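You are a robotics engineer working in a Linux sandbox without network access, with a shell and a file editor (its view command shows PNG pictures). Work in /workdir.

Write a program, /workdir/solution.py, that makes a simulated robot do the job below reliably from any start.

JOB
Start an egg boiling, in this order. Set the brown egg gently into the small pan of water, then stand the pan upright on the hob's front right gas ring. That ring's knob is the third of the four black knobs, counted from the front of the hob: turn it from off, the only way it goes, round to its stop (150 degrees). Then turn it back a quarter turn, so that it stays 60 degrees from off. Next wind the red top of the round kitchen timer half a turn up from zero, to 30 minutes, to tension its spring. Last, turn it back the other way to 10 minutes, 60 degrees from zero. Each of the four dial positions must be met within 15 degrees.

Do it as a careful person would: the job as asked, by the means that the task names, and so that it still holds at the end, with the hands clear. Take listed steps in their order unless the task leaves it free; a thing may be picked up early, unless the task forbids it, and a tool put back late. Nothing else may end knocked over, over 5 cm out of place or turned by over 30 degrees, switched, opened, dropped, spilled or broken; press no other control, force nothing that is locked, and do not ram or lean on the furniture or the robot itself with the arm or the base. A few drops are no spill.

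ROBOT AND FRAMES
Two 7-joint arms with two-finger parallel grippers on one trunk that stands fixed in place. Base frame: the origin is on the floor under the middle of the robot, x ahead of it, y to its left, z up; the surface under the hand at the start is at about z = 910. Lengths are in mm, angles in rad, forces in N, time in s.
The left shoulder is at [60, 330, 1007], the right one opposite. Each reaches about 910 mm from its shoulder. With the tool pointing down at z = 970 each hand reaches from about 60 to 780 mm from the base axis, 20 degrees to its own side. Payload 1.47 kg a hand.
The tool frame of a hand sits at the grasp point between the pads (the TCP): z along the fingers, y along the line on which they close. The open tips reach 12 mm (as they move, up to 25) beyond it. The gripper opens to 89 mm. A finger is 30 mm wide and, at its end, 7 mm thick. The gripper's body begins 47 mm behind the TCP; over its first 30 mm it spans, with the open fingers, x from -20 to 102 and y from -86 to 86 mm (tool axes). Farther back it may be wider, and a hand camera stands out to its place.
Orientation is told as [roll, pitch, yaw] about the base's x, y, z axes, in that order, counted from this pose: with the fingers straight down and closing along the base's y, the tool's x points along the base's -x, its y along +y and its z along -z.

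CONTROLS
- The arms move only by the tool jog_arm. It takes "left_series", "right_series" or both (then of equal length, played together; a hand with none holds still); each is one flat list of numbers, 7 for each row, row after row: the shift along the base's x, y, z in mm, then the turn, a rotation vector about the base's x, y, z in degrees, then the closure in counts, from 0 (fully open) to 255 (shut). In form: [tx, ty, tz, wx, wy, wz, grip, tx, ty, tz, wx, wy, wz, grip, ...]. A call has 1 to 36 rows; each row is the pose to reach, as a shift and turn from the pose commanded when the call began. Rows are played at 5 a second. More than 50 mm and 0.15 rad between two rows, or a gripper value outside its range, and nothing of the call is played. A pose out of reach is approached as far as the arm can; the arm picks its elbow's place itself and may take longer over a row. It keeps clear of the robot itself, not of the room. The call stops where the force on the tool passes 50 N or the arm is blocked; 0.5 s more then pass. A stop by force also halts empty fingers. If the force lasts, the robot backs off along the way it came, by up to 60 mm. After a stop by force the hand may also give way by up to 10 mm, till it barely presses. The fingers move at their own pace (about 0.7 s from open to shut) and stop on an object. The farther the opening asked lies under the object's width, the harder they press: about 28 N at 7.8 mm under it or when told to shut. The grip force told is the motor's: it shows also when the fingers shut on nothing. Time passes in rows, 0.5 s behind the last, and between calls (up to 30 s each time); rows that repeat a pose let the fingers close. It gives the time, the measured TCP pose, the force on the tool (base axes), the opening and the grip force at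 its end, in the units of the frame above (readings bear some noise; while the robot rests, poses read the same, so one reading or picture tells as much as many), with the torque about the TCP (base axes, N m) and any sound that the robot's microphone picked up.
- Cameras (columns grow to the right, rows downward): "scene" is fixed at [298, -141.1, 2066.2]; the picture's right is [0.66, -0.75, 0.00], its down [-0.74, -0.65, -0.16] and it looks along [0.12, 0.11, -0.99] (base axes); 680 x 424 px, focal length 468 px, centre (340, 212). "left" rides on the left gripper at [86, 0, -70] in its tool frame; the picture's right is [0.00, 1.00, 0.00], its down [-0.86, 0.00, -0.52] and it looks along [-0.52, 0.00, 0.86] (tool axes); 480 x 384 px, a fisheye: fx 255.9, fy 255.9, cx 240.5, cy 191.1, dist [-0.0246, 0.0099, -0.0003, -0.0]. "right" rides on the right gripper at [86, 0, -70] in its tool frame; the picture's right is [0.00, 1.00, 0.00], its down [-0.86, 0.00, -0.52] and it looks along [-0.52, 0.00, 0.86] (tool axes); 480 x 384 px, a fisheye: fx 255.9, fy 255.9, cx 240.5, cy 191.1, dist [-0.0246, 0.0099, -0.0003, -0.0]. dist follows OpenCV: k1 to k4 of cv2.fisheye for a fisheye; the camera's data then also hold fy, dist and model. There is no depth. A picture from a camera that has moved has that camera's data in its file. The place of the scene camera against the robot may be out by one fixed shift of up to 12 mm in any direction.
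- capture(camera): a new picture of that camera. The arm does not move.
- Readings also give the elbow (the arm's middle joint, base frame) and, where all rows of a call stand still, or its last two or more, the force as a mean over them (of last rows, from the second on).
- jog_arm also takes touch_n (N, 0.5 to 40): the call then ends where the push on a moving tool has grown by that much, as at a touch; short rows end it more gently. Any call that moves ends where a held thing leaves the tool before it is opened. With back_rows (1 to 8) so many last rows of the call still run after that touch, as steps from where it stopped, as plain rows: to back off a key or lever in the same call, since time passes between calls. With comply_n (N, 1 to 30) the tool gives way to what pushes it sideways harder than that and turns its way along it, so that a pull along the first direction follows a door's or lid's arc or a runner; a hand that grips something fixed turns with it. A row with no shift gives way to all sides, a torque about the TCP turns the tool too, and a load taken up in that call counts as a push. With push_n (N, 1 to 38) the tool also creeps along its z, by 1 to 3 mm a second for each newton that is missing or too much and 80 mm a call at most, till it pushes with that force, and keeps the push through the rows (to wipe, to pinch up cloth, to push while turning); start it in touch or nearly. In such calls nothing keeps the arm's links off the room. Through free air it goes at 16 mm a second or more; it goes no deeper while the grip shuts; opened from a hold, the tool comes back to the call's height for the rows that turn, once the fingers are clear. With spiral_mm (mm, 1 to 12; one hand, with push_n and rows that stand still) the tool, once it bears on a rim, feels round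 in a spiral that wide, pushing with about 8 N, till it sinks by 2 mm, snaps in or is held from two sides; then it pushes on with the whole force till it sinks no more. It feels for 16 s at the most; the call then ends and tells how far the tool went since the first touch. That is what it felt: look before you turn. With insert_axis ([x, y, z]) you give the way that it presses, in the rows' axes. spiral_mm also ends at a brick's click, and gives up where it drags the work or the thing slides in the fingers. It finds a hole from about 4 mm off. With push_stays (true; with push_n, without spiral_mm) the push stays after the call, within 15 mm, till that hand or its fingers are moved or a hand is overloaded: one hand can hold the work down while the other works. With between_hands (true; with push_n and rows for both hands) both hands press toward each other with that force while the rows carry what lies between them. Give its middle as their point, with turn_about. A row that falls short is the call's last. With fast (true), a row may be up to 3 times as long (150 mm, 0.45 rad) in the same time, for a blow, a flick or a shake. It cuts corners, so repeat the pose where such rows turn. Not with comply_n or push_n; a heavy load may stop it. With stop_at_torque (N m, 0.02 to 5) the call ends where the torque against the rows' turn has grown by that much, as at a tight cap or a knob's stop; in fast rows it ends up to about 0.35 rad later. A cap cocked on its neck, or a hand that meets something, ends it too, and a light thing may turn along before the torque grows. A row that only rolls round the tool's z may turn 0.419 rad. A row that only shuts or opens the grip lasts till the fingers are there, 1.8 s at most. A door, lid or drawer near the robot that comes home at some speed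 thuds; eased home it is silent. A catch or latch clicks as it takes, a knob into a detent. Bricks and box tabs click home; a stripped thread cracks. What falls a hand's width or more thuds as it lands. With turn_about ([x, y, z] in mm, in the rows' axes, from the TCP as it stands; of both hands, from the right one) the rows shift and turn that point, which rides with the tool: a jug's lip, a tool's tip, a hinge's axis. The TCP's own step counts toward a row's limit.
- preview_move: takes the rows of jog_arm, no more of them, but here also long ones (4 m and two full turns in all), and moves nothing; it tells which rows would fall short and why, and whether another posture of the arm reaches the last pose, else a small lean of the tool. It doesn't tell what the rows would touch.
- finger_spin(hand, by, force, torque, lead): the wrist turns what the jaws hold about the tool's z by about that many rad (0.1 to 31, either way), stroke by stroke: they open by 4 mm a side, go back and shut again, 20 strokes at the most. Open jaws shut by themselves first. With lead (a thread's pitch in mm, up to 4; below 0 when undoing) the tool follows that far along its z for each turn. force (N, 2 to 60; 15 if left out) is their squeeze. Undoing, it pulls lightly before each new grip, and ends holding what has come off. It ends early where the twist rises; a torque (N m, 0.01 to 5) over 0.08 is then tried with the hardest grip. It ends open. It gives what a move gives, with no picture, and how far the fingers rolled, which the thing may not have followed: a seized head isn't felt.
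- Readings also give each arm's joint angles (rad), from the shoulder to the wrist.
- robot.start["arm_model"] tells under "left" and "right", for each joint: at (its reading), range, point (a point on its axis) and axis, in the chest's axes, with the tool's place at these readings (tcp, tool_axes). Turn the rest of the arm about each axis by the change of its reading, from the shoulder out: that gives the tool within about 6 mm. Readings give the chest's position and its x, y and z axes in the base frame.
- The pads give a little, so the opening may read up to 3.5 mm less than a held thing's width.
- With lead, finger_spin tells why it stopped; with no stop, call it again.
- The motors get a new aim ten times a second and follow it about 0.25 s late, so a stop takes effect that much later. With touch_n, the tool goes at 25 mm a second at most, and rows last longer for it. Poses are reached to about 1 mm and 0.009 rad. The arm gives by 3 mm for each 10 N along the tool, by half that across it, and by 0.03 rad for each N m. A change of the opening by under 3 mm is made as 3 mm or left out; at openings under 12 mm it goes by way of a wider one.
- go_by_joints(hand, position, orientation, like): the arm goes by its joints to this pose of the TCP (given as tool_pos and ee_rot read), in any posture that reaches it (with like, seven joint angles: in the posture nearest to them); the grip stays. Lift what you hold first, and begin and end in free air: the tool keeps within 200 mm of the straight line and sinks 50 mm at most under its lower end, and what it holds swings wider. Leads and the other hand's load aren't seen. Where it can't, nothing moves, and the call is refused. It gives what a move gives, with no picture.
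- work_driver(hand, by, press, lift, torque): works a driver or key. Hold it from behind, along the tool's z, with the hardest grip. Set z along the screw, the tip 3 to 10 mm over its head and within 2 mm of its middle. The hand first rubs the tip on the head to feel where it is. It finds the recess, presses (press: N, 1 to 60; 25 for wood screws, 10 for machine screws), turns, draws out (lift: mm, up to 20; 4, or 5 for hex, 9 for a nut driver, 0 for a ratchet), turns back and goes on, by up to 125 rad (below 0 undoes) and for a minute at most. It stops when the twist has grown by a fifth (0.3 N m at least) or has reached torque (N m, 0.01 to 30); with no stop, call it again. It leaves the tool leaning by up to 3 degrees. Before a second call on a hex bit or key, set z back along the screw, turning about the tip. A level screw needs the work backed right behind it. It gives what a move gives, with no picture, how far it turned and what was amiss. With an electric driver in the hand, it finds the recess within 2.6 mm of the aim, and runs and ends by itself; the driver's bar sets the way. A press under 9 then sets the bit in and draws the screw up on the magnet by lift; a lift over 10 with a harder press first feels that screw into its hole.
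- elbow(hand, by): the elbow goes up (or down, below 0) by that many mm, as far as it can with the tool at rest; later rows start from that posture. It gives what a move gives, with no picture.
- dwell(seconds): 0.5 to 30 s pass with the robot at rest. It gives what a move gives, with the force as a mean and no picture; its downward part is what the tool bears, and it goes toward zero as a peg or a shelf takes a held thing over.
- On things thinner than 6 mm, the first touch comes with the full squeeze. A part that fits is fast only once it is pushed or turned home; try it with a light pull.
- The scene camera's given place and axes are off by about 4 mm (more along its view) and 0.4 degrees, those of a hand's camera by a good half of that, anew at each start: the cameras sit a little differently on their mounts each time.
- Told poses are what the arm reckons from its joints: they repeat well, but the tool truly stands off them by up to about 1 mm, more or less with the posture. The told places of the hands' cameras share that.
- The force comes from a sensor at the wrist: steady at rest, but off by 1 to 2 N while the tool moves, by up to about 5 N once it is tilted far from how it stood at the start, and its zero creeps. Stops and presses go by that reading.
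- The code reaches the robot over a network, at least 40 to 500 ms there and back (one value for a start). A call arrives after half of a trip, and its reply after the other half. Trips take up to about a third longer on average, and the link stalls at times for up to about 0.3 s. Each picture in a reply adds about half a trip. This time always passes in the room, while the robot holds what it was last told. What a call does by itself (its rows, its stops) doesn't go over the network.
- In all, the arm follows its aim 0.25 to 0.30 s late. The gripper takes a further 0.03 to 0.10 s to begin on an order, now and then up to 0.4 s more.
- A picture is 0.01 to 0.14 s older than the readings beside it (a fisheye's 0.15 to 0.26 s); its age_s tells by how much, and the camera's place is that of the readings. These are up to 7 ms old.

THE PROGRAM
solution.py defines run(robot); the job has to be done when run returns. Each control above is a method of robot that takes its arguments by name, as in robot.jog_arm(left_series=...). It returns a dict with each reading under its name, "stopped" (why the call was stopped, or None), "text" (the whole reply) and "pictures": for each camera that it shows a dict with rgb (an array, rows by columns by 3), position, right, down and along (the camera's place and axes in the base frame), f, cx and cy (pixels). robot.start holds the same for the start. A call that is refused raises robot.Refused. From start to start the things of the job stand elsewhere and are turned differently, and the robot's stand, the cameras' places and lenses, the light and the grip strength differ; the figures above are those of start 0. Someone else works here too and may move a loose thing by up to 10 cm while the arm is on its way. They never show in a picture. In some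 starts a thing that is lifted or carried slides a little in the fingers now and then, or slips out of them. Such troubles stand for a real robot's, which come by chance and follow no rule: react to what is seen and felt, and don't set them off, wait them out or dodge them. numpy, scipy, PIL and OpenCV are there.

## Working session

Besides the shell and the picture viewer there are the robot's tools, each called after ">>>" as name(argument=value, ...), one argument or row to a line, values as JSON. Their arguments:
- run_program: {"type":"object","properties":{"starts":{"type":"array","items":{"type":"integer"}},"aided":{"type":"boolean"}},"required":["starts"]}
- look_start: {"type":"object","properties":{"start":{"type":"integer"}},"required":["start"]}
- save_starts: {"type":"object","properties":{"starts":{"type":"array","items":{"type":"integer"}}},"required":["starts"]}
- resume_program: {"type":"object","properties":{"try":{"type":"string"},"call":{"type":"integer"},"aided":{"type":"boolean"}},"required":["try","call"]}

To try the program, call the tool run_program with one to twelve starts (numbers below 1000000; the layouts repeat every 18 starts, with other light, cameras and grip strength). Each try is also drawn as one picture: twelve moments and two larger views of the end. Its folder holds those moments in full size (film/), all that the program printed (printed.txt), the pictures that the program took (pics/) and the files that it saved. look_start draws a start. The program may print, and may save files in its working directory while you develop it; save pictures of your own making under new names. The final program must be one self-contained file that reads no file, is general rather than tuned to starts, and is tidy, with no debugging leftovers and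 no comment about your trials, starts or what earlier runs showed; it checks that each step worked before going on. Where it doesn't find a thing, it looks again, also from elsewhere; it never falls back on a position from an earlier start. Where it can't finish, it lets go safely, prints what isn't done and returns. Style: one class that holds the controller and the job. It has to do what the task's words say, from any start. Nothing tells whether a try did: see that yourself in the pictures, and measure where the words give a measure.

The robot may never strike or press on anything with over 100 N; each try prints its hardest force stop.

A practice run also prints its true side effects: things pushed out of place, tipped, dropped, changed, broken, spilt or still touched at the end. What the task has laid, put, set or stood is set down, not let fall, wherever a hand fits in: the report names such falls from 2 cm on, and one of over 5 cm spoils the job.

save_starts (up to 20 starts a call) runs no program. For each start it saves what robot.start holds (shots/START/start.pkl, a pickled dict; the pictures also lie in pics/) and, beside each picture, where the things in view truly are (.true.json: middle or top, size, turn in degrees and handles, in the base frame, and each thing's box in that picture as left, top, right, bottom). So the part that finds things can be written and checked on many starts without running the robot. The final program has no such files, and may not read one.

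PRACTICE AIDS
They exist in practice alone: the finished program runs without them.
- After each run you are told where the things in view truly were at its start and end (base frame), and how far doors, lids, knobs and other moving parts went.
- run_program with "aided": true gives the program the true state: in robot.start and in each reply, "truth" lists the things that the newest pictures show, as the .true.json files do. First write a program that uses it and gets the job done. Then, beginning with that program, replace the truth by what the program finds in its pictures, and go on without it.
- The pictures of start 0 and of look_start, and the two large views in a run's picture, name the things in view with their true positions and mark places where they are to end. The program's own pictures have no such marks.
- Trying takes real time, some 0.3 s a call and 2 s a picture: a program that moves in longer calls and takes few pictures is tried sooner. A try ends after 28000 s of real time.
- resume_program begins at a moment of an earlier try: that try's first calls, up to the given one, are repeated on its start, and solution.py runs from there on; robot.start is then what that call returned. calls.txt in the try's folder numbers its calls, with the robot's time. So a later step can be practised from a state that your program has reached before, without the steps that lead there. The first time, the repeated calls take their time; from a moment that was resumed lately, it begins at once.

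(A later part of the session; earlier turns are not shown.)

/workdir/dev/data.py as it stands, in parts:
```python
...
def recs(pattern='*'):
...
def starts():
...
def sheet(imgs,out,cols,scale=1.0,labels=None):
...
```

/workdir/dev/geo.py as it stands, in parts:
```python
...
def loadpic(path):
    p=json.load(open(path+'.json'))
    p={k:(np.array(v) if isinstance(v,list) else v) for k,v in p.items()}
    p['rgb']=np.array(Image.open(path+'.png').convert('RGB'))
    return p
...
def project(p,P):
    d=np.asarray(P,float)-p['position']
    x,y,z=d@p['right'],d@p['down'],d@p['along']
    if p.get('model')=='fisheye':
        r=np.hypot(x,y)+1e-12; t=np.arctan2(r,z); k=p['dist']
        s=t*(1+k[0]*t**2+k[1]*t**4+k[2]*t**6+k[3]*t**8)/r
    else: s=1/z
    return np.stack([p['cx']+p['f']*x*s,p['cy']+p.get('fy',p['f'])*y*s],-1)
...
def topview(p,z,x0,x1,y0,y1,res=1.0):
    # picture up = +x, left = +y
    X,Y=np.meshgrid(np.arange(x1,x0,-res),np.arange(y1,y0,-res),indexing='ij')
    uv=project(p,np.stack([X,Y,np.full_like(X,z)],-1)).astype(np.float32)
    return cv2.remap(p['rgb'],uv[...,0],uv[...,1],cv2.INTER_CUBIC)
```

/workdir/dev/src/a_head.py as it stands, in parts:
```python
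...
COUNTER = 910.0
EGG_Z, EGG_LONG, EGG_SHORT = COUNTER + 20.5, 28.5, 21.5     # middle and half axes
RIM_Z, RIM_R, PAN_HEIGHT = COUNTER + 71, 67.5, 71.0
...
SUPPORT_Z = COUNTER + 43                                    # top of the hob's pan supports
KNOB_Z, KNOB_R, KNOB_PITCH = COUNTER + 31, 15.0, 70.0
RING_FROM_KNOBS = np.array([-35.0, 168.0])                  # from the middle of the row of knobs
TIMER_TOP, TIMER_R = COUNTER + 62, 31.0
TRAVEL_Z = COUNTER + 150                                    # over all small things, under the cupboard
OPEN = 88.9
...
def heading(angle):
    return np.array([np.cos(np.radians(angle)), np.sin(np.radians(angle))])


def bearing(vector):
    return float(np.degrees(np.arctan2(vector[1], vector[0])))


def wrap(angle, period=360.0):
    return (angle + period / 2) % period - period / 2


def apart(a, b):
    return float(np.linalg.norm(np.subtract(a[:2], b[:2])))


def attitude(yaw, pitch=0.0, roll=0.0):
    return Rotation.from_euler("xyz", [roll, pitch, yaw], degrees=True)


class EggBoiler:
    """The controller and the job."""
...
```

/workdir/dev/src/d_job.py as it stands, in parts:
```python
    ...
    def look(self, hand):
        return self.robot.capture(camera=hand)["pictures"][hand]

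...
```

View /workdir/dev/m.png

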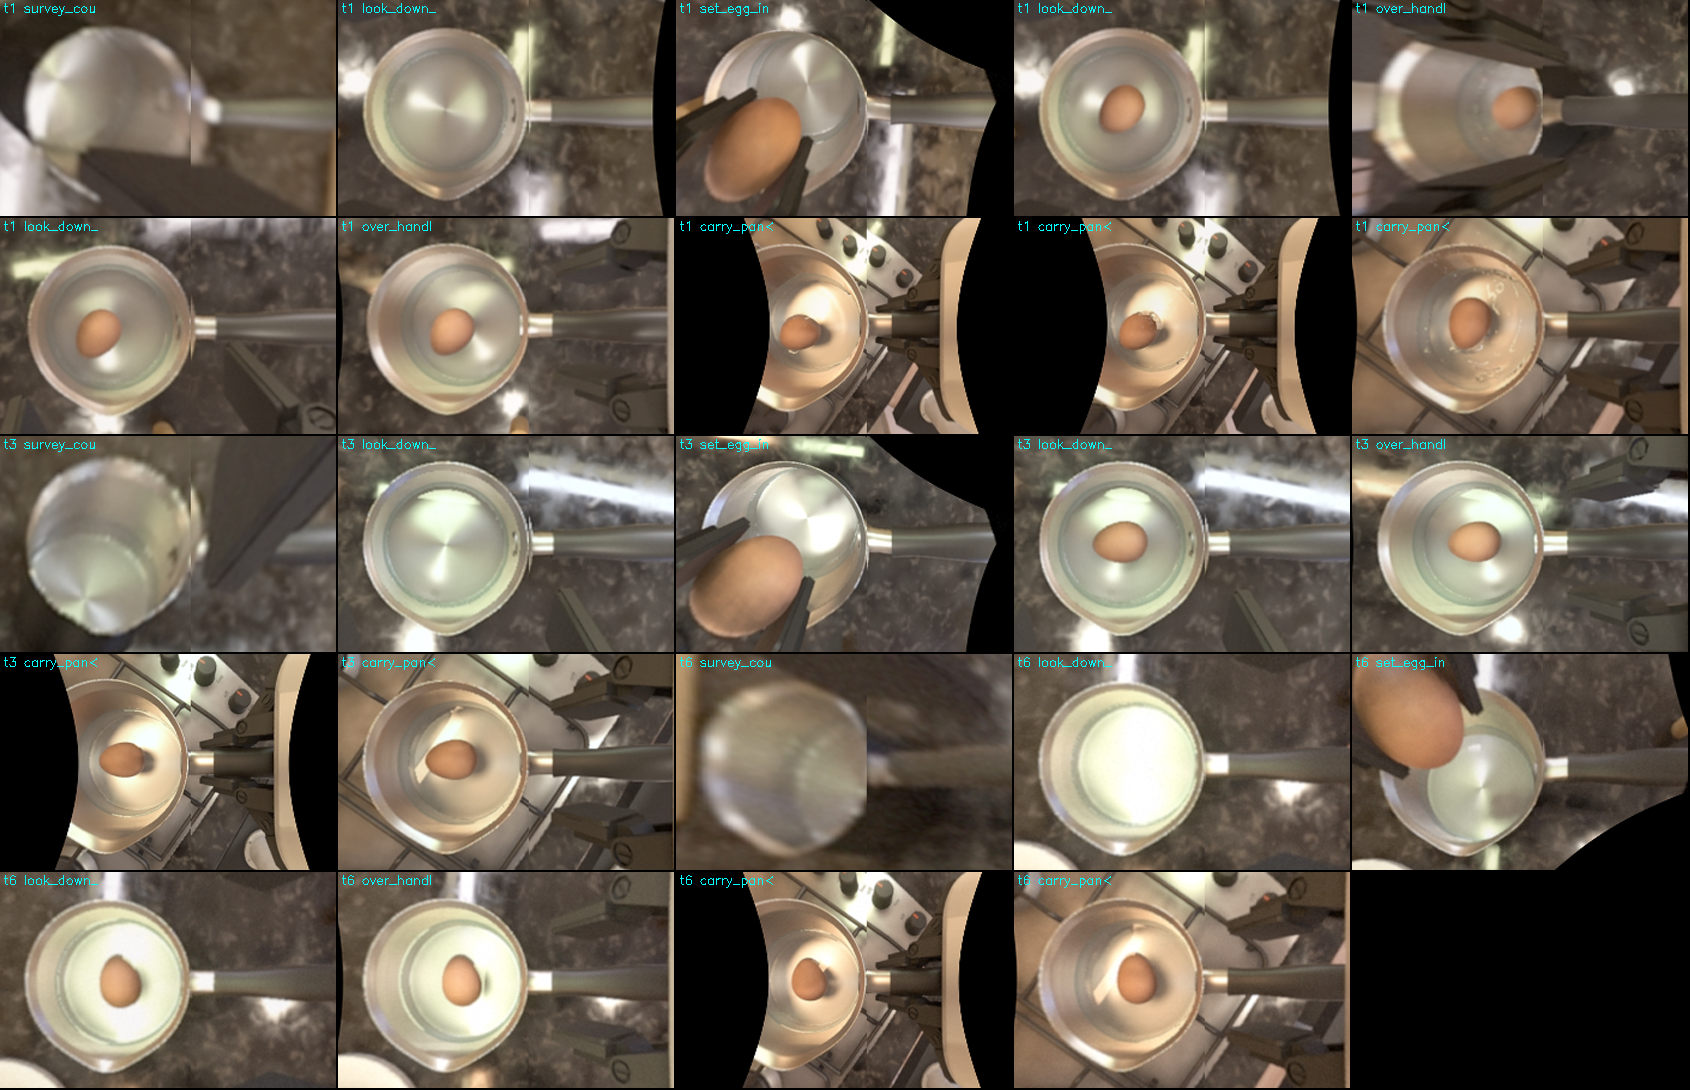

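```bash
cd /workdir; python3 - <<'E'
import sys; sys.path.insert(0,'/workdir/dev')
from data import *
R=[r for r in recs('013*') if r['who'].startswith('set_timer')]
ims=[];lab=[]
for r in R:
    p=loadpic(r['file']); T=r['truth']; c=np.array(T['dial']['centre']); b=np.degrees(np.arctan2(*(p['position']-c)[1::-1]))
    a,z=np.meshgrid(np.radians(b+np.arange(-75,75,0.5)),np.arange(968,926,-0.4))
    uv=project(p,np.stack([c[0]+31*np.cos(a),c[1]+31*np.sin(a),z],-1)).astype(np.float32)
    ims.append(cv2.remap(p['rgb'],uv[...,0],uv[...,1],cv2.INTER_CUBIC)); lab.append('idx %d dial %.0f'%((T['kitchen timer']['yaw']-90-b+180)%360-180,T['dial']['now']))
sheet(ims,'/workdir/dev/r0.png',5,1.0,lab)
R=[r for r in recs('01[23]*') if r['who'].startswith('survey_hob')]+[r for r in starts() if r['hand']=='left'][:2]
ims=[]
for r in R:
    p=loadpic(r['file']); c=r['truth']['front right gas ring_top']['top']
    im=topview(p,941,c[0]-110,c[0]+190,c[1]-220,c[1]+80,1.0); cv2.circle(im,(80,190),2,(0,255,0)); ims.append(im)
sheet(ims,'/workdir/dev/r1.png',5,1.0)
a,b=[np.array(Image.open(f'/workdir/dev/r{i}.png')) for i in (0,1)]
Image.fromarray(np.vstack([a,b])).save('/workdir/dev/m.png')
E
```

```text
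(no output)
```

View /workdir/dev/m.png

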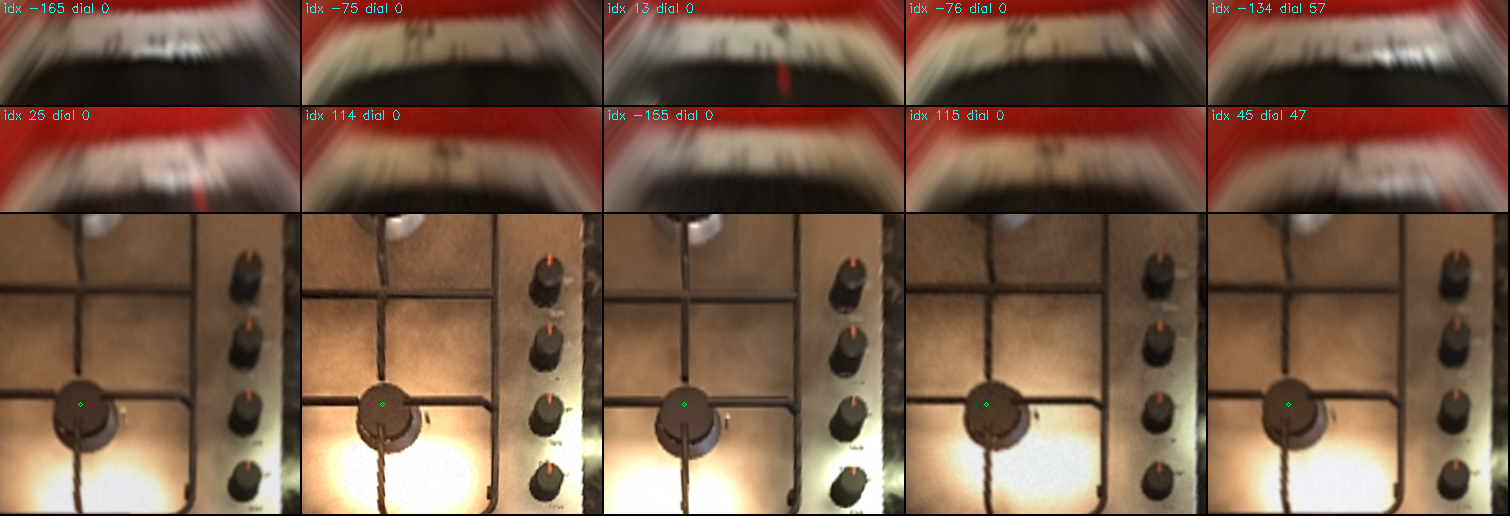

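```bash
cd /workdir/dev/src && cat > c_sense.py <<'E'
    # ------------------------------------------------------------------ pictures

    @staticmethod
    def project(picture, points):
        """The pixels at which a hand's fisheye camera shows these points."""
        seen = np.asarray(points, float) - picture["position"]
        x, y, z = (seen @ np.asarray(picture[axis]) for axis in ("right", "down", "along"))
        off_axis = np.hypot(x, y) + 1e-9
        t = np.arctan2(off_axis, z)
        scale = t * np.polyval([*picture["dist"][::-1], 1], t * t) / off_axis
        return np.stack([picture["cx"] + picture["f"] * x * scale, picture["cy"] + picture["fy"] * y * scale], -1)

    @staticmethod
    def rays(picture, pixels):
        """The unit directions in which these pixels look."""
        x, y = ((pixels - (picture["cx"], picture["cy"])) / (picture["f"], picture["fy"])).T
        t = bent = np.hypot(x, y) + 1e-9
        for _ in range(6):
            t = bent / np.polyval([*picture["dist"][::-1], 1], t * t)
        axes = np.array([picture["right"], picture["down"], picture["along"]])
        return np.stack([x * np.sin(t) / bent, y * np.sin(t) / bent, np.cos(t)], -1) @ axes

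    @staticmethod
    def at_height(picture, rays, z):
        return picture["position"] + rays * (z - picture["position"][2]) / np.minimum(rays[..., 2:], -1e-3)

    def sample(self, picture, image, points):
        """The image's values at a 2-D array of points; NaN outside it."""
        pixels = self.project(picture, points).astype(np.float32)
        return cv2.remap(image, pixels[..., 0], pixels[..., 1], cv2.INTER_LINEAR, borderValue=[np.nan] * 4)

    def top_view(self, picture, image, middle, half, z, cell):
        """The image as seen from straight above at height z, and the place of each of its cells."""
        steps = np.arange(-half, half + cell / 2, cell)
        grid = np.stack(np.meshgrid(middle[0] + steps, middle[1] + steps, [z], indexing="ij"), -1)[:, :, 0]
        return self.sample(picture, image, grid), grid[..., :2]

    @staticmethod
    def lightness(picture):
        """Log of the brightness; NaN on the palm and in the lens's black corners."""
        light = np.log(cv2.GaussianBlur(picture["rgb"].astype(np.float32).mean(axis=2), (0, 0), 0.6) + 15)
        rows, columns = np.indices(light.shape)
        light[(rows > picture["cy"] + 0.56 * picture["fy"])
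              | (np.hypot(columns - picture["cx"], rows - picture["cy"]) > 1.02 * picture["f"])] = np.nan
        return light

    @staticmethod
    def redness(picture, blur=0.8):
        rgb = cv2.GaussianBlur(picture["rgb"].astype(np.float32), (0, 0), blur) + 12
        return np.log(rgb[..., 0] / rgb[..., 1])

    @staticmethod
    def disc_scores(view, radius):
        """For each cell, how well it is the middle of a light disc (up to 1) or a dark one (down to -1)."""
        slopes = [np.nan_to_num(cv2.Sobel(view, cv2.CV_32F, dx, dy) / 8) for dx, dy in ((0, 1), (1, 0))]
        steep = np.hypot(*slopes) + 0.04
        span = np.arange(-int(radius) - 3, int(radius) + 4)
        offsets = np.meshgrid(span, span, indexing="ij")
        distance = np.hypot(*offsets) + 1e-9
        ring = np.exp(-0.5 * (distance - radius) ** 2)
        return sum(cv2.filter2D(slope / steep, -1, (-ring * offset / distance / ring.sum()).astype(np.float32),
                                borderType=cv2.BORDER_CONSTANT) for slope, offset in zip(slopes, offsets))

    @staticmethod
    def peaks(scores, grid, count, spacing):
        """The places and values of the best scores that lie apart."""
        scores, found = scores.copy(), []
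        for _ in range(count):
            best = np.unravel_index(np.argmax(scores), scores.shape)
            found.append((grid[best], float(scores[best])))
            scores[np.linalg.norm(grid - grid[best], axis=2) < spacing] = -np.inf
        return found

    def blobs(self, picture, mask, z):
        """The patches of a mask as ellipses seen at height z.

        Each has its place, its half axes square to the line of sight, the level direction of its
        long axis, and how far its outline strays from the ellipse.
        """
        mask = cv2.morphologyEx(mask.astype(np.uint8), cv2.MORPH_OPEN, np.ones((3, 3), np.uint8))
        for outline in cv2.findContours(mask, cv2.RETR_EXTERNAL, cv2.CHAIN_APPROX_NONE)[0]:
            if not 20 <= len(outline) <= 700:
                continue
            rays = self.rays(picture, outline[:, 0].astype(float))
            sight = rays.mean(axis=0) / np.linalg.norm(rays.mean(axis=0))
            if sight[2] > -0.3 or (rays @ sight).min() < 0.7:
                continue
            depth = (z - picture["position"][2]) / sight[2]
            across = np.cross(sight, (1, 0, 0))
            plane = np.array([across, np.cross(sight, across)]) / np.linalg.norm(across)
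            flat = rays @ plane.T / (rays @ sight)[:, None] * depth
            m = cv2.moments(flat.astype(np.float32))
            if m["m00"] < 100:
                continue
            middle = np.array([m["m10"], m["m01"]]) / m["m00"]
            spread, turn = np.linalg.eigh(np.array([[m["mu20"], m["mu11"]], [m["mu11"], m["mu02"]]]) / m["m00"])
            axes = 2 * np.sqrt(np.maximum(spread, 1e-6))
            stray = np.std(np.linalg.norm((flat - middle) @ turn / axes, axis=1))
            long_way = turn[:, 1] @ plane
            yield {"place": self.at_height(picture, depth * sight + middle @ plane, z)[:2],
                   "axes": axes + 0.5 * depth / picture["f"], "stray": stray, "rays": rays,
                   "direction": bearing(long_way - sight * long_way[2] / sight[2])}

    # ------------------------------------------------------------------ finding things

    @staticmethod
    def in_reach(place, near=None, within=140):
        if near is not None:
            return apart(place, near) < within
        return 220 < place[0] < 800 and -560 < place[1] < 200

    def brown_blobs(self, picture, z):
        red = self.redness(picture)
        bright_red = cv2.dilate((red > 0.85).astype(np.uint8), np.ones((5, 5), np.uint8)) > 0
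        lit = cv2.blur(picture["rgb"][..., 0], (3, 3)) > 45
        for level in np.arange(0.14, 0.6, 0.03):
            yield from self.blobs(picture, (red > level) & lit & ~bright_red, z)

    def find_egg(self, picture, near=None, within=140, z=EGG_Z):
        """The egg's place and the direction of its long axis, or None."""
        fits = []
        for blob in self.brown_blobs(picture, z):
            short, long = blob["axes"]
            misfit = abs(short - EGG_SHORT) / 3 + max(long - EGG_LONG, 0, EGG_SHORT - long) / 3 + blob["stray"] / 0.06
            if misfit < 3.2 and self.in_reach(blob["place"], near, within):
                fits.append((misfit, blob))
        if not fits:
            return None
        blob = min(fits, key=lambda fit: fit[0])[1]
        return blob["place"], blob["direction"]

    def find_timer(self, picture, near=None):
        """The middle of the timer's red top, or None."""
        red = self.redness(picture)
        best = (0.45, None)
        for level in (0.55, 0.7):
            for blob in self.blobs(picture, red > level, TIMER_TOP - 8):
                if not (24 < blob["axes"][1] < 40 and self.in_reach(blob["place"], near)):
                    continue
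                edge = self.at_height(picture, blob["rays"], TIMER_TOP - 9)[:, :2]
                middle = blob["place"]
                for slack in (8, 6, 4, 3, 3, 2, 2, 2):
                    distance = np.linalg.norm(edge - middle, axis=1)
                    outward, gap = (edge - middle) / distance[:, None], distance - TIMER_R
                    weight = 1 / (1 + (gap / slack) ** 2)
                    middle = middle + np.linalg.lstsq(outward * weight[:, None], gap * weight, rcond=None)[0]
                if np.mean(abs(gap) < 4) > best[0]:
                    best = (np.mean(abs(gap) < 4), middle)
        return best[1]

    def find_bystanders(self, picture):
        """Posts for what must not be knocked: the kitchen roll and small things such as a cork."""
        posts = []
        for blob in self.brown_blobs(picture, COUNTER + 20):
            if 8 < blob["axes"][0] < 15 and blob["axes"][1] < 26 and blob["stray"] < 0.1 \
                    and self.in_reach(blob["place"]) and all(apart(blob["place"], p) > 25 for p in posts):
                posts.append((*blob["place"], 14, COUNTER + 40))
        view, grid = self.top_view(picture, self.lightness(picture), (760, -100), 220, COUNTER + 12, 3)
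        place, score = self.peaks(self.disc_scores(view, ROLL_FOOT_R / 3), grid, 1, 0)[0]
        if score > 0.3:
            posts.append((*place, 50, COUNTER + 300))
        return posts

    @staticmethod
    def pan_outline():
        """Short runs of the pan's edges, from the rim's middle with the handle along x.

        Gives their points, their outward normals and their weights: the rim with its pouring
        lip, then the steel neck and the sides of the handle.
        """
        runs = []
        for first in range(15, 345, 15):
            angles = first + np.arange(0.0, 18, 3)
            lip = 10 * np.clip(1 - abs(angles - 270) / 34, 0, None) ** 1.5
            runs.append([(*((RIM_R + bulge) * heading(a)), 0) for a, bulge in zip(angles, lip)])
        for side in (-1, 1):
            stretches = [np.linspace(72, 86, 6)] + [np.linspace(r, r + 20, 6) for r in (90, 110, 130, 150)]
            runs += [[(r, side * np.interp(r, (87, 89, 140), (8.5, 11, 13.5)), 5 + (max(r, 87) - 160) / 4)
                      for r in stretch[::-side]] for stretch in stretches]
        runs.append([(88, y, -6) for y in np.linspace(-6, 6, 6)])
        runs = np.array(runs)
        normals = np.cross(np.diff(runs, axis=1), (0, 0, 1))
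        weights = np.array([1.0] * 22 + [2, 0.7, 0.7, 0.7, 0.7] * 2 + [2])
        return (runs[:, 1:] + runs[:, :-1]) / 2, normals / np.linalg.norm(normals, axis=2)[..., None], weights

    def pan_scores(self, picture, light, poses):
        """How well the pan's edges show at each pose (x, y, z of the rim's middle, handle's direction)."""
        points, normals, weights = self.pan_outline()
        turns = attitude(0).from_euler("z", poses[:, 3], degrees=True).as_matrix()
        reach = max(1.5, 1.4 * np.linalg.norm(poses[0, :3] - picture["position"]) / picture["f"])
        inside, outside = (
            self.sample(picture, light, (points + side * reach * normals).reshape(-1, 3) @ turns.transpose(0, 2, 1)
                        + poses[:, None, :3]) for side in (-1, 1))
        step = np.nan_to_num(inside - outside).reshape(len(poses), len(weights), -1).mean(axis=2)
        step = np.where(weights < 1, abs(step), np.maximum(step, -0.3 * step))
        return np.tanh(step / 0.3) @ weights / weights.sum()

    def fit_pan(self, picture, light, pose, *searches):
        """Improves a pose of the pan by grid searches, each a list of trial offsets for every coordinate."""
        score = 0.0
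        for search in searches:
            poses = pose + np.stack(np.meshgrid(*search), -1).reshape(-1, 4)
            scores = self.pan_scores(picture, light, poses)
            pose, score = poses[np.argmax(scores)], scores.max()
        return score, pose

    def find_pan(self, picture, rim_z, near=None):
        """The pan's middle and the direction of its handle, or None."""
        light = self.lightness(picture)
        middle, half = ((520, -170), 380) if near is None else (near, 210)
        view, grid = self.top_view(picture, light, middle, half, rim_z, 2)
        wide, fine = np.linspace(-3, 3, 3), np.linspace(-2, 2, 5)
        score, pose = max((self.fit_pan(picture, light, np.array([*place, rim_z, 0]),
                                        (wide, wide, 0, np.arange(-180, 180, 3)), (fine, fine, 0, fine))
                           for place, _ in self.peaks(self.disc_scores(view, RIM_R / 2), grid, 5, 12)),
                          key=lambda fit: fit[0] * self.in_reach(fit[1], near))
        self.dbg = score
        if score < 0.42 or not self.in_reach(pose, near):
            return None
        return pose[:2], wrap(pose[3])

    def egg_is_in_pan(self, picture):
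        return self.find_egg(picture, self.pan, 45, self.pan_base + 5 + EGG_SHORT) is not None

    def find_knobs(self, picture):
        """The row of four knobs, from the front of the hob to its back, or None."""
        view, grid = self.top_view(picture, self.lightness(picture), (540, 130), 260, KNOB_Z - 9, 2)
        dark = -self.disc_scores(view, (KNOB_R + 2) / 2)
        dark = cv2.dilate(dark, np.ones((3, 3), np.uint8))
        row = np.array([np.roll(dark, -round(k * KNOB_PITCH / 2), axis=0) for k in range(4)])
        first, score = self.peaks(row.min(axis=0) + row.mean(axis=0), grid, 1, 0)[0]
        self.dbg = score
        return first + np.outer(np.arange(4), (KNOB_PITCH, 0)) if score > 0.6 else None

    def find_dark_disc(self, picture, near, within, radius, z, cell):
        view, grid = self.top_view(picture, self.lightness(picture), near, within + radius + 5, z, cell)
        scores = -self.disc_scores(view, radius / cell) * (np.linalg.norm(grid - near, axis=2) < within)
        place, score = self.peaks(scores, grid, 1, 0)[0]
        self.dbg = score
        return place if score > 0.25 else None

    def find_burner(self, picture, near):
        return self.find_dark_disc(picture, near, 15, 25, SUPPORT_Z - 10, 1.5)

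    def find_knob(self, picture, near):
        return self.find_dark_disc(picture, near, 15, KNOB_R, KNOB_Z - 1, 0.6)

    def knob_angle(self, picture, knob):
        """How far the knob's orange line is turned clockwise from straight back, or None."""
        rgb = picture["rgb"].astype(np.float32)
        view, grid = self.top_view(picture, np.log((rgb[..., 0] + 25) / (rgb[..., 1] + 25)) * (rgb[..., 0] - rgb[..., 2]),
                                   knob, 17, KNOB_Z, 0.3)
        view = cv2.GaussianBlur(np.nan_to_num(view), (0, 0), 1.5) * (np.linalg.norm(grid - knob, axis=2) < 17)
        top = view[np.linalg.norm(grid - knob, axis=2) < 11].max()
        _, labels = cv2.connectedComponents((view > 0.35 * top).astype(np.uint8))
        line = grid[labels == labels[view == top][0]] - knob
        if top < 6 or len(line) < 40:
            return None
        spread, axes = np.linalg.eigh(np.cov(line.T))
        if spread[1] < 3 * spread[0]:
            return None
        return wrap(-bearing(axes[:, 1] * np.sign(axes[:, 1] @ line.mean(axis=0))) - 90) + 90

E
python3 - <<'E'
p='/workdir/dev/src/a_head.py'; s=open(p).read()
s=s.replace("TRAVEL_Z =","ROLL_FOOT_R = 85.0\nTRAVEL_Z =",1); open(p,'w').write(s)
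E
cat > /workdir/dev/ev.py <<'E'
import sys,time,types; sys.path.insert(0,'/workdir/dev')
from data import *
src=''.join(open(f'/workdir/dev/src/{n}.py').read() for n in ('a_head','b_motion','c_sense','d_job'))
exec(compile(src,'src','exec'))
b=EggBoiler(types.SimpleNamespace(start={})); b.dbg=0
def xy(T,n,k='centre'): return np.array(T[n][k][:2],float) if n in T else None
def err(a,t): return 'NONE' if a is None else ('?' if t is None else '%.1f'%apart(a,t))
def tag(r): return r['run'].replace('_start','s')+':%d'%r['n']
E
cd /workdir; python3 - <<'E'
import sys; sys.path.insert(0,'/workdir/dev')
from ev import *
for r in starts()+recs('01[23]*'):
    T=r['truth']; w=r['who']; p=loadpic(r['file']); t0=time.time()
    if w.startswith('survey_counter') and 'set_timer' not in w:
        e=b.find_egg(p); tm=b.find_timer(p); pn=b.find_pan(p,RIM_Z); sc=b.dbg; by=b.find_bystanders(p)
        ring=xy(T,'front right gas ring_top','top'); 
        print(tag(r),'egg',err(e and e[0],xy(T,'egg')),e and '%.0f'%wrap(e[1]-T['egg']['yaw']-90,180),'tim',err(tm,xy(T,'dial')),'pan',err(pn and pn[0],xy(T,'milk pan_top','top')),pn and '%.0f'%wrap(pn[1]-T['milk pan']['yaw']),'%.2f'%sc,'by',[(np.round(q[:2]-ring).tolist() if ring is not None else q[:2],q[2]) for q in by],'%.1fs'%(time.time()-t0))
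    if w.startswith('survey_hob'):
        k=b.find_knobs(p); s1=b.dbg; g=None if k is None else b.find_burner(p,k.mean(0)+RING_FROM_KNOBS)
        print('      hob',None if k is None else np.round(k[2]-xy(T,'front right hob knob')),'%.2f'%s1,None if g is None else np.round(g-xy(T,'front right gas ring_top','top')),'%.2f'%b.dbg)
E
```

```text
shot0:0 egg 1.7 14 tim 3.3 pan 2.2 -1 0.76 by [([78.0, -257.0], 14), ([-109.0, -600.0], 14), ([-206.0, -260.0], 14), ([99.0, -533.0], 50)] 0.3s
      hob [-6. -6.] 1.31 [ -9. -18.] 0.36
shot1:0 egg 2.7 -3 tim 5.5 pan 3.0 -2 0.76 by [([82.0, -252.0], 14), ([-108.0, -601.0], 14), ([268.0, -321.0], 50)] 0.3s
      hob [-6.  0.] 1.24 [-20.   0.] 0.33
shot3:0 egg 2.9 4 tim 1.0 pan 2.0 -2 0.64 by [([-109.0, -601.0], 14), ([-210.0, -244.0], 14), ([267.0, -318.0], 50)] 0.2s
      hob [-8. -2.] 1.17 None 0.25
shot4:0 egg 6.1 -13 tim 2.6 pan 4.0 -1 0.80 by [([-112.0, -603.0], 14), ([265.0, -318.0], 50)] 0.3s
      hob [-8. -2.] 1.18 [-22.  -4.] 0.25
shot5:0 egg 10.4 4 tim 2.2 pan 2.0 -2 0.78 by [([138.0, -496.0], 14), ([-4.0, -169.0], 14), ([-76.0, -169.0], 14), ([-115.0, -598.0], 14), ([264.0, -313.0], 50)] 0.3s
      hob [-4. -2.] 1.25 [-18.  -0.] 0.32
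shot6:0 egg 279.7 65 tim 2.4 pan 4.1 -1 0.79 by [([-3.0, -432.0], 14), ([75.0, -243.0], 14), ([-74.0, -168.0], 14), ([-112.0, -598.0], 14), ([262.0, -313.0], 50)] 0.3s
      hob [-16.  -2.] 1.19 [-28.  -2.] 0.30
shot7:0 egg 6.7 -20 tim 6.7 pan 6.7 165 0.68 by [([32.0, -323.0], 14), ([-189.0, -320.0], 14), ([-111.0, -602.0], 14), ([259.0, -321.0], 50)] 0.3s
      hob [-8. -2.] 1.24 [-11.  -6.] 0.35
shot8:0 egg 3.2 -1 tim 1.2 pan 1.4 -3 0.85 by [([-171.0, -235.0], 14), ([-112.0, -601.0], 14), ([261.0, -320.0], 50)] 0.3s
      hob [-10.  -4.] 1.20 [-6. -2.] 0.28
shot9:0 egg 1.6 -28 tim 2.6 pan 3.0 -5 0.80 by [([-72.0, -175.0], 14), ([-109.0, -603.0], 14), ([262.0, -318.0], 50)] 0.3s
      hob [-10.  -4.] 1.14 None 0.22
shot10:0 egg 2.7 -19 tim 1.7 pan 5.7 -6 0.70 by [([-74.0, -169.0], 14), ([-112.0, -599.0], 14), ([262.0, -312.0], 50)] 0.3s
      hob [-4. -2.] 1.20 None 0.24
shot11:0 egg 6.0 -4 tim 1.7 pan 1.0 -5 0.76 by [([-73.0, -169.0], 14), ([-113.0, -601.0], 14), ([264.0, -315.0], 50)] 0.3s
      hob [-6.  0.] 1.20 [-20.  -2.] 0.30
shot12:0 egg 10.6 13 tim 3.2 pan 4.1 -2 0.74 by [([-75.0, -168.0], 14), ([101.0, -558.0], 14), ([262.0, -315.0], 50)] 0.3s
      hob [-12.  -2.] 1.16 [-26.  -5.] 0.30
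shot13:0 egg 257.2 29 tim 2.5 pan 4.0 1 0.74 by [([259.0, -316.0], 50)] 0.3s
      hob [-8.  0.] 1.22 [-22.   2.] 0.36
shot14:0 egg 4.1 8 tim 3.6 pan 1.0 -135 0.66 by [([-193.0, -314.0], 14), ([-112.0, -600.0], 14), ([262.0, -315.0], 50)] 0.3s
      hob [-12.  -2.] 1.18 [-26.  -2.] 0.31
shot15:0 egg 4.8 1 tim 2.1 pan 3.2 1 0.73 by [([189.0, -238.0], 14), ([-114.0, -601.0], 14), ([264.0, -315.0], 50)] 0.3s
      hob [-10.  -2.] 1.17 [-24.  -0.] 0.27
shot16:0 egg 2.6 19 tim 2.9 pan 212.1 128 0.64 by [([-69.0, -171.0], 14), ([-108.0, -597.0], 14), ([-115.0, -121.0], 14), ([262.0, -316.0], 50)] 0.3s
      hob [-6. -2.] 1.26 [-20.  -0.] 0.33
shot17:0 egg 3.1 -1 tim 3.5 pan 4.2 -3 0.73 by [([95.0, -541.0], 14), ([-90.0, -364.0], 14), ([-110.0, -603.0], 14), ([268.0, -318.0], 50)] 0.3s
      hob [-4. -2.] 1.22 [-18.  -0.] 0.28
      hob [-10.   2.] 1.22 [-24.   0.] 0.34
012s1:2 egg 3.8 -5 tim 5.0 pan 4.2 -3 0.69 by [([-108.0, -601.0], 14), ([268.0, -318.0], 50)] 0.3s
      hob [-12.   2.] 1.14 [-22.   0.] 0.30
013s3:2 egg 2.7 4 tim 1.5 pan 2.2 -1 0.61 by [([-109.0, -601.0], 14), ([267.0, -315.0], 50)] 0.3s
      hob [-16.   2.] 1.16 [-26.   5.] 0.30
013s6:2 egg 9.5 -33 tim 2.3 pan 3.2 -2 0.72 by [([-73.0, -168.0], 14), ([-112.0, -597.0], 14), ([-117.0, -489.0], 14), ([262.0, -313.0], 50)] 0.3s
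```

```bash
cd /workdir; python3 - <<'E'
import sys; sys.path.insert(0,'/workdir/dev')
from ev import *
ims=[]
for r in starts():
    if r['hand']=='right' and r['run'] in('shot6','shot13','shot16','shot12'):
        p=loadpic(r['file']); im=p['rgb'].copy()
        e=b.find_egg(p); pn=b.find_pan(p,RIM_Z)
        cv2.drawMarker(im,tuple(int(v) for v in project(p,[*e[0],EGG_Z])),(0,255,0),0,8); cv2.drawMarker(im,tuple(int(v) for v in project(p,[*pn[0],RIM_Z])),(0,0,255),0,8)
        a=cv2.GaussianBlur(p['rgb'].astype(np.float32),(0,0),0.8)+35
        ims+=[im[:330],np.clip(np.log(a[...,0]/a[...,1])*500,0,255)[:330]]
sheet(ims,'/workdir/dev/m.png',4,0.9)
E
```

```text
(no output)
```

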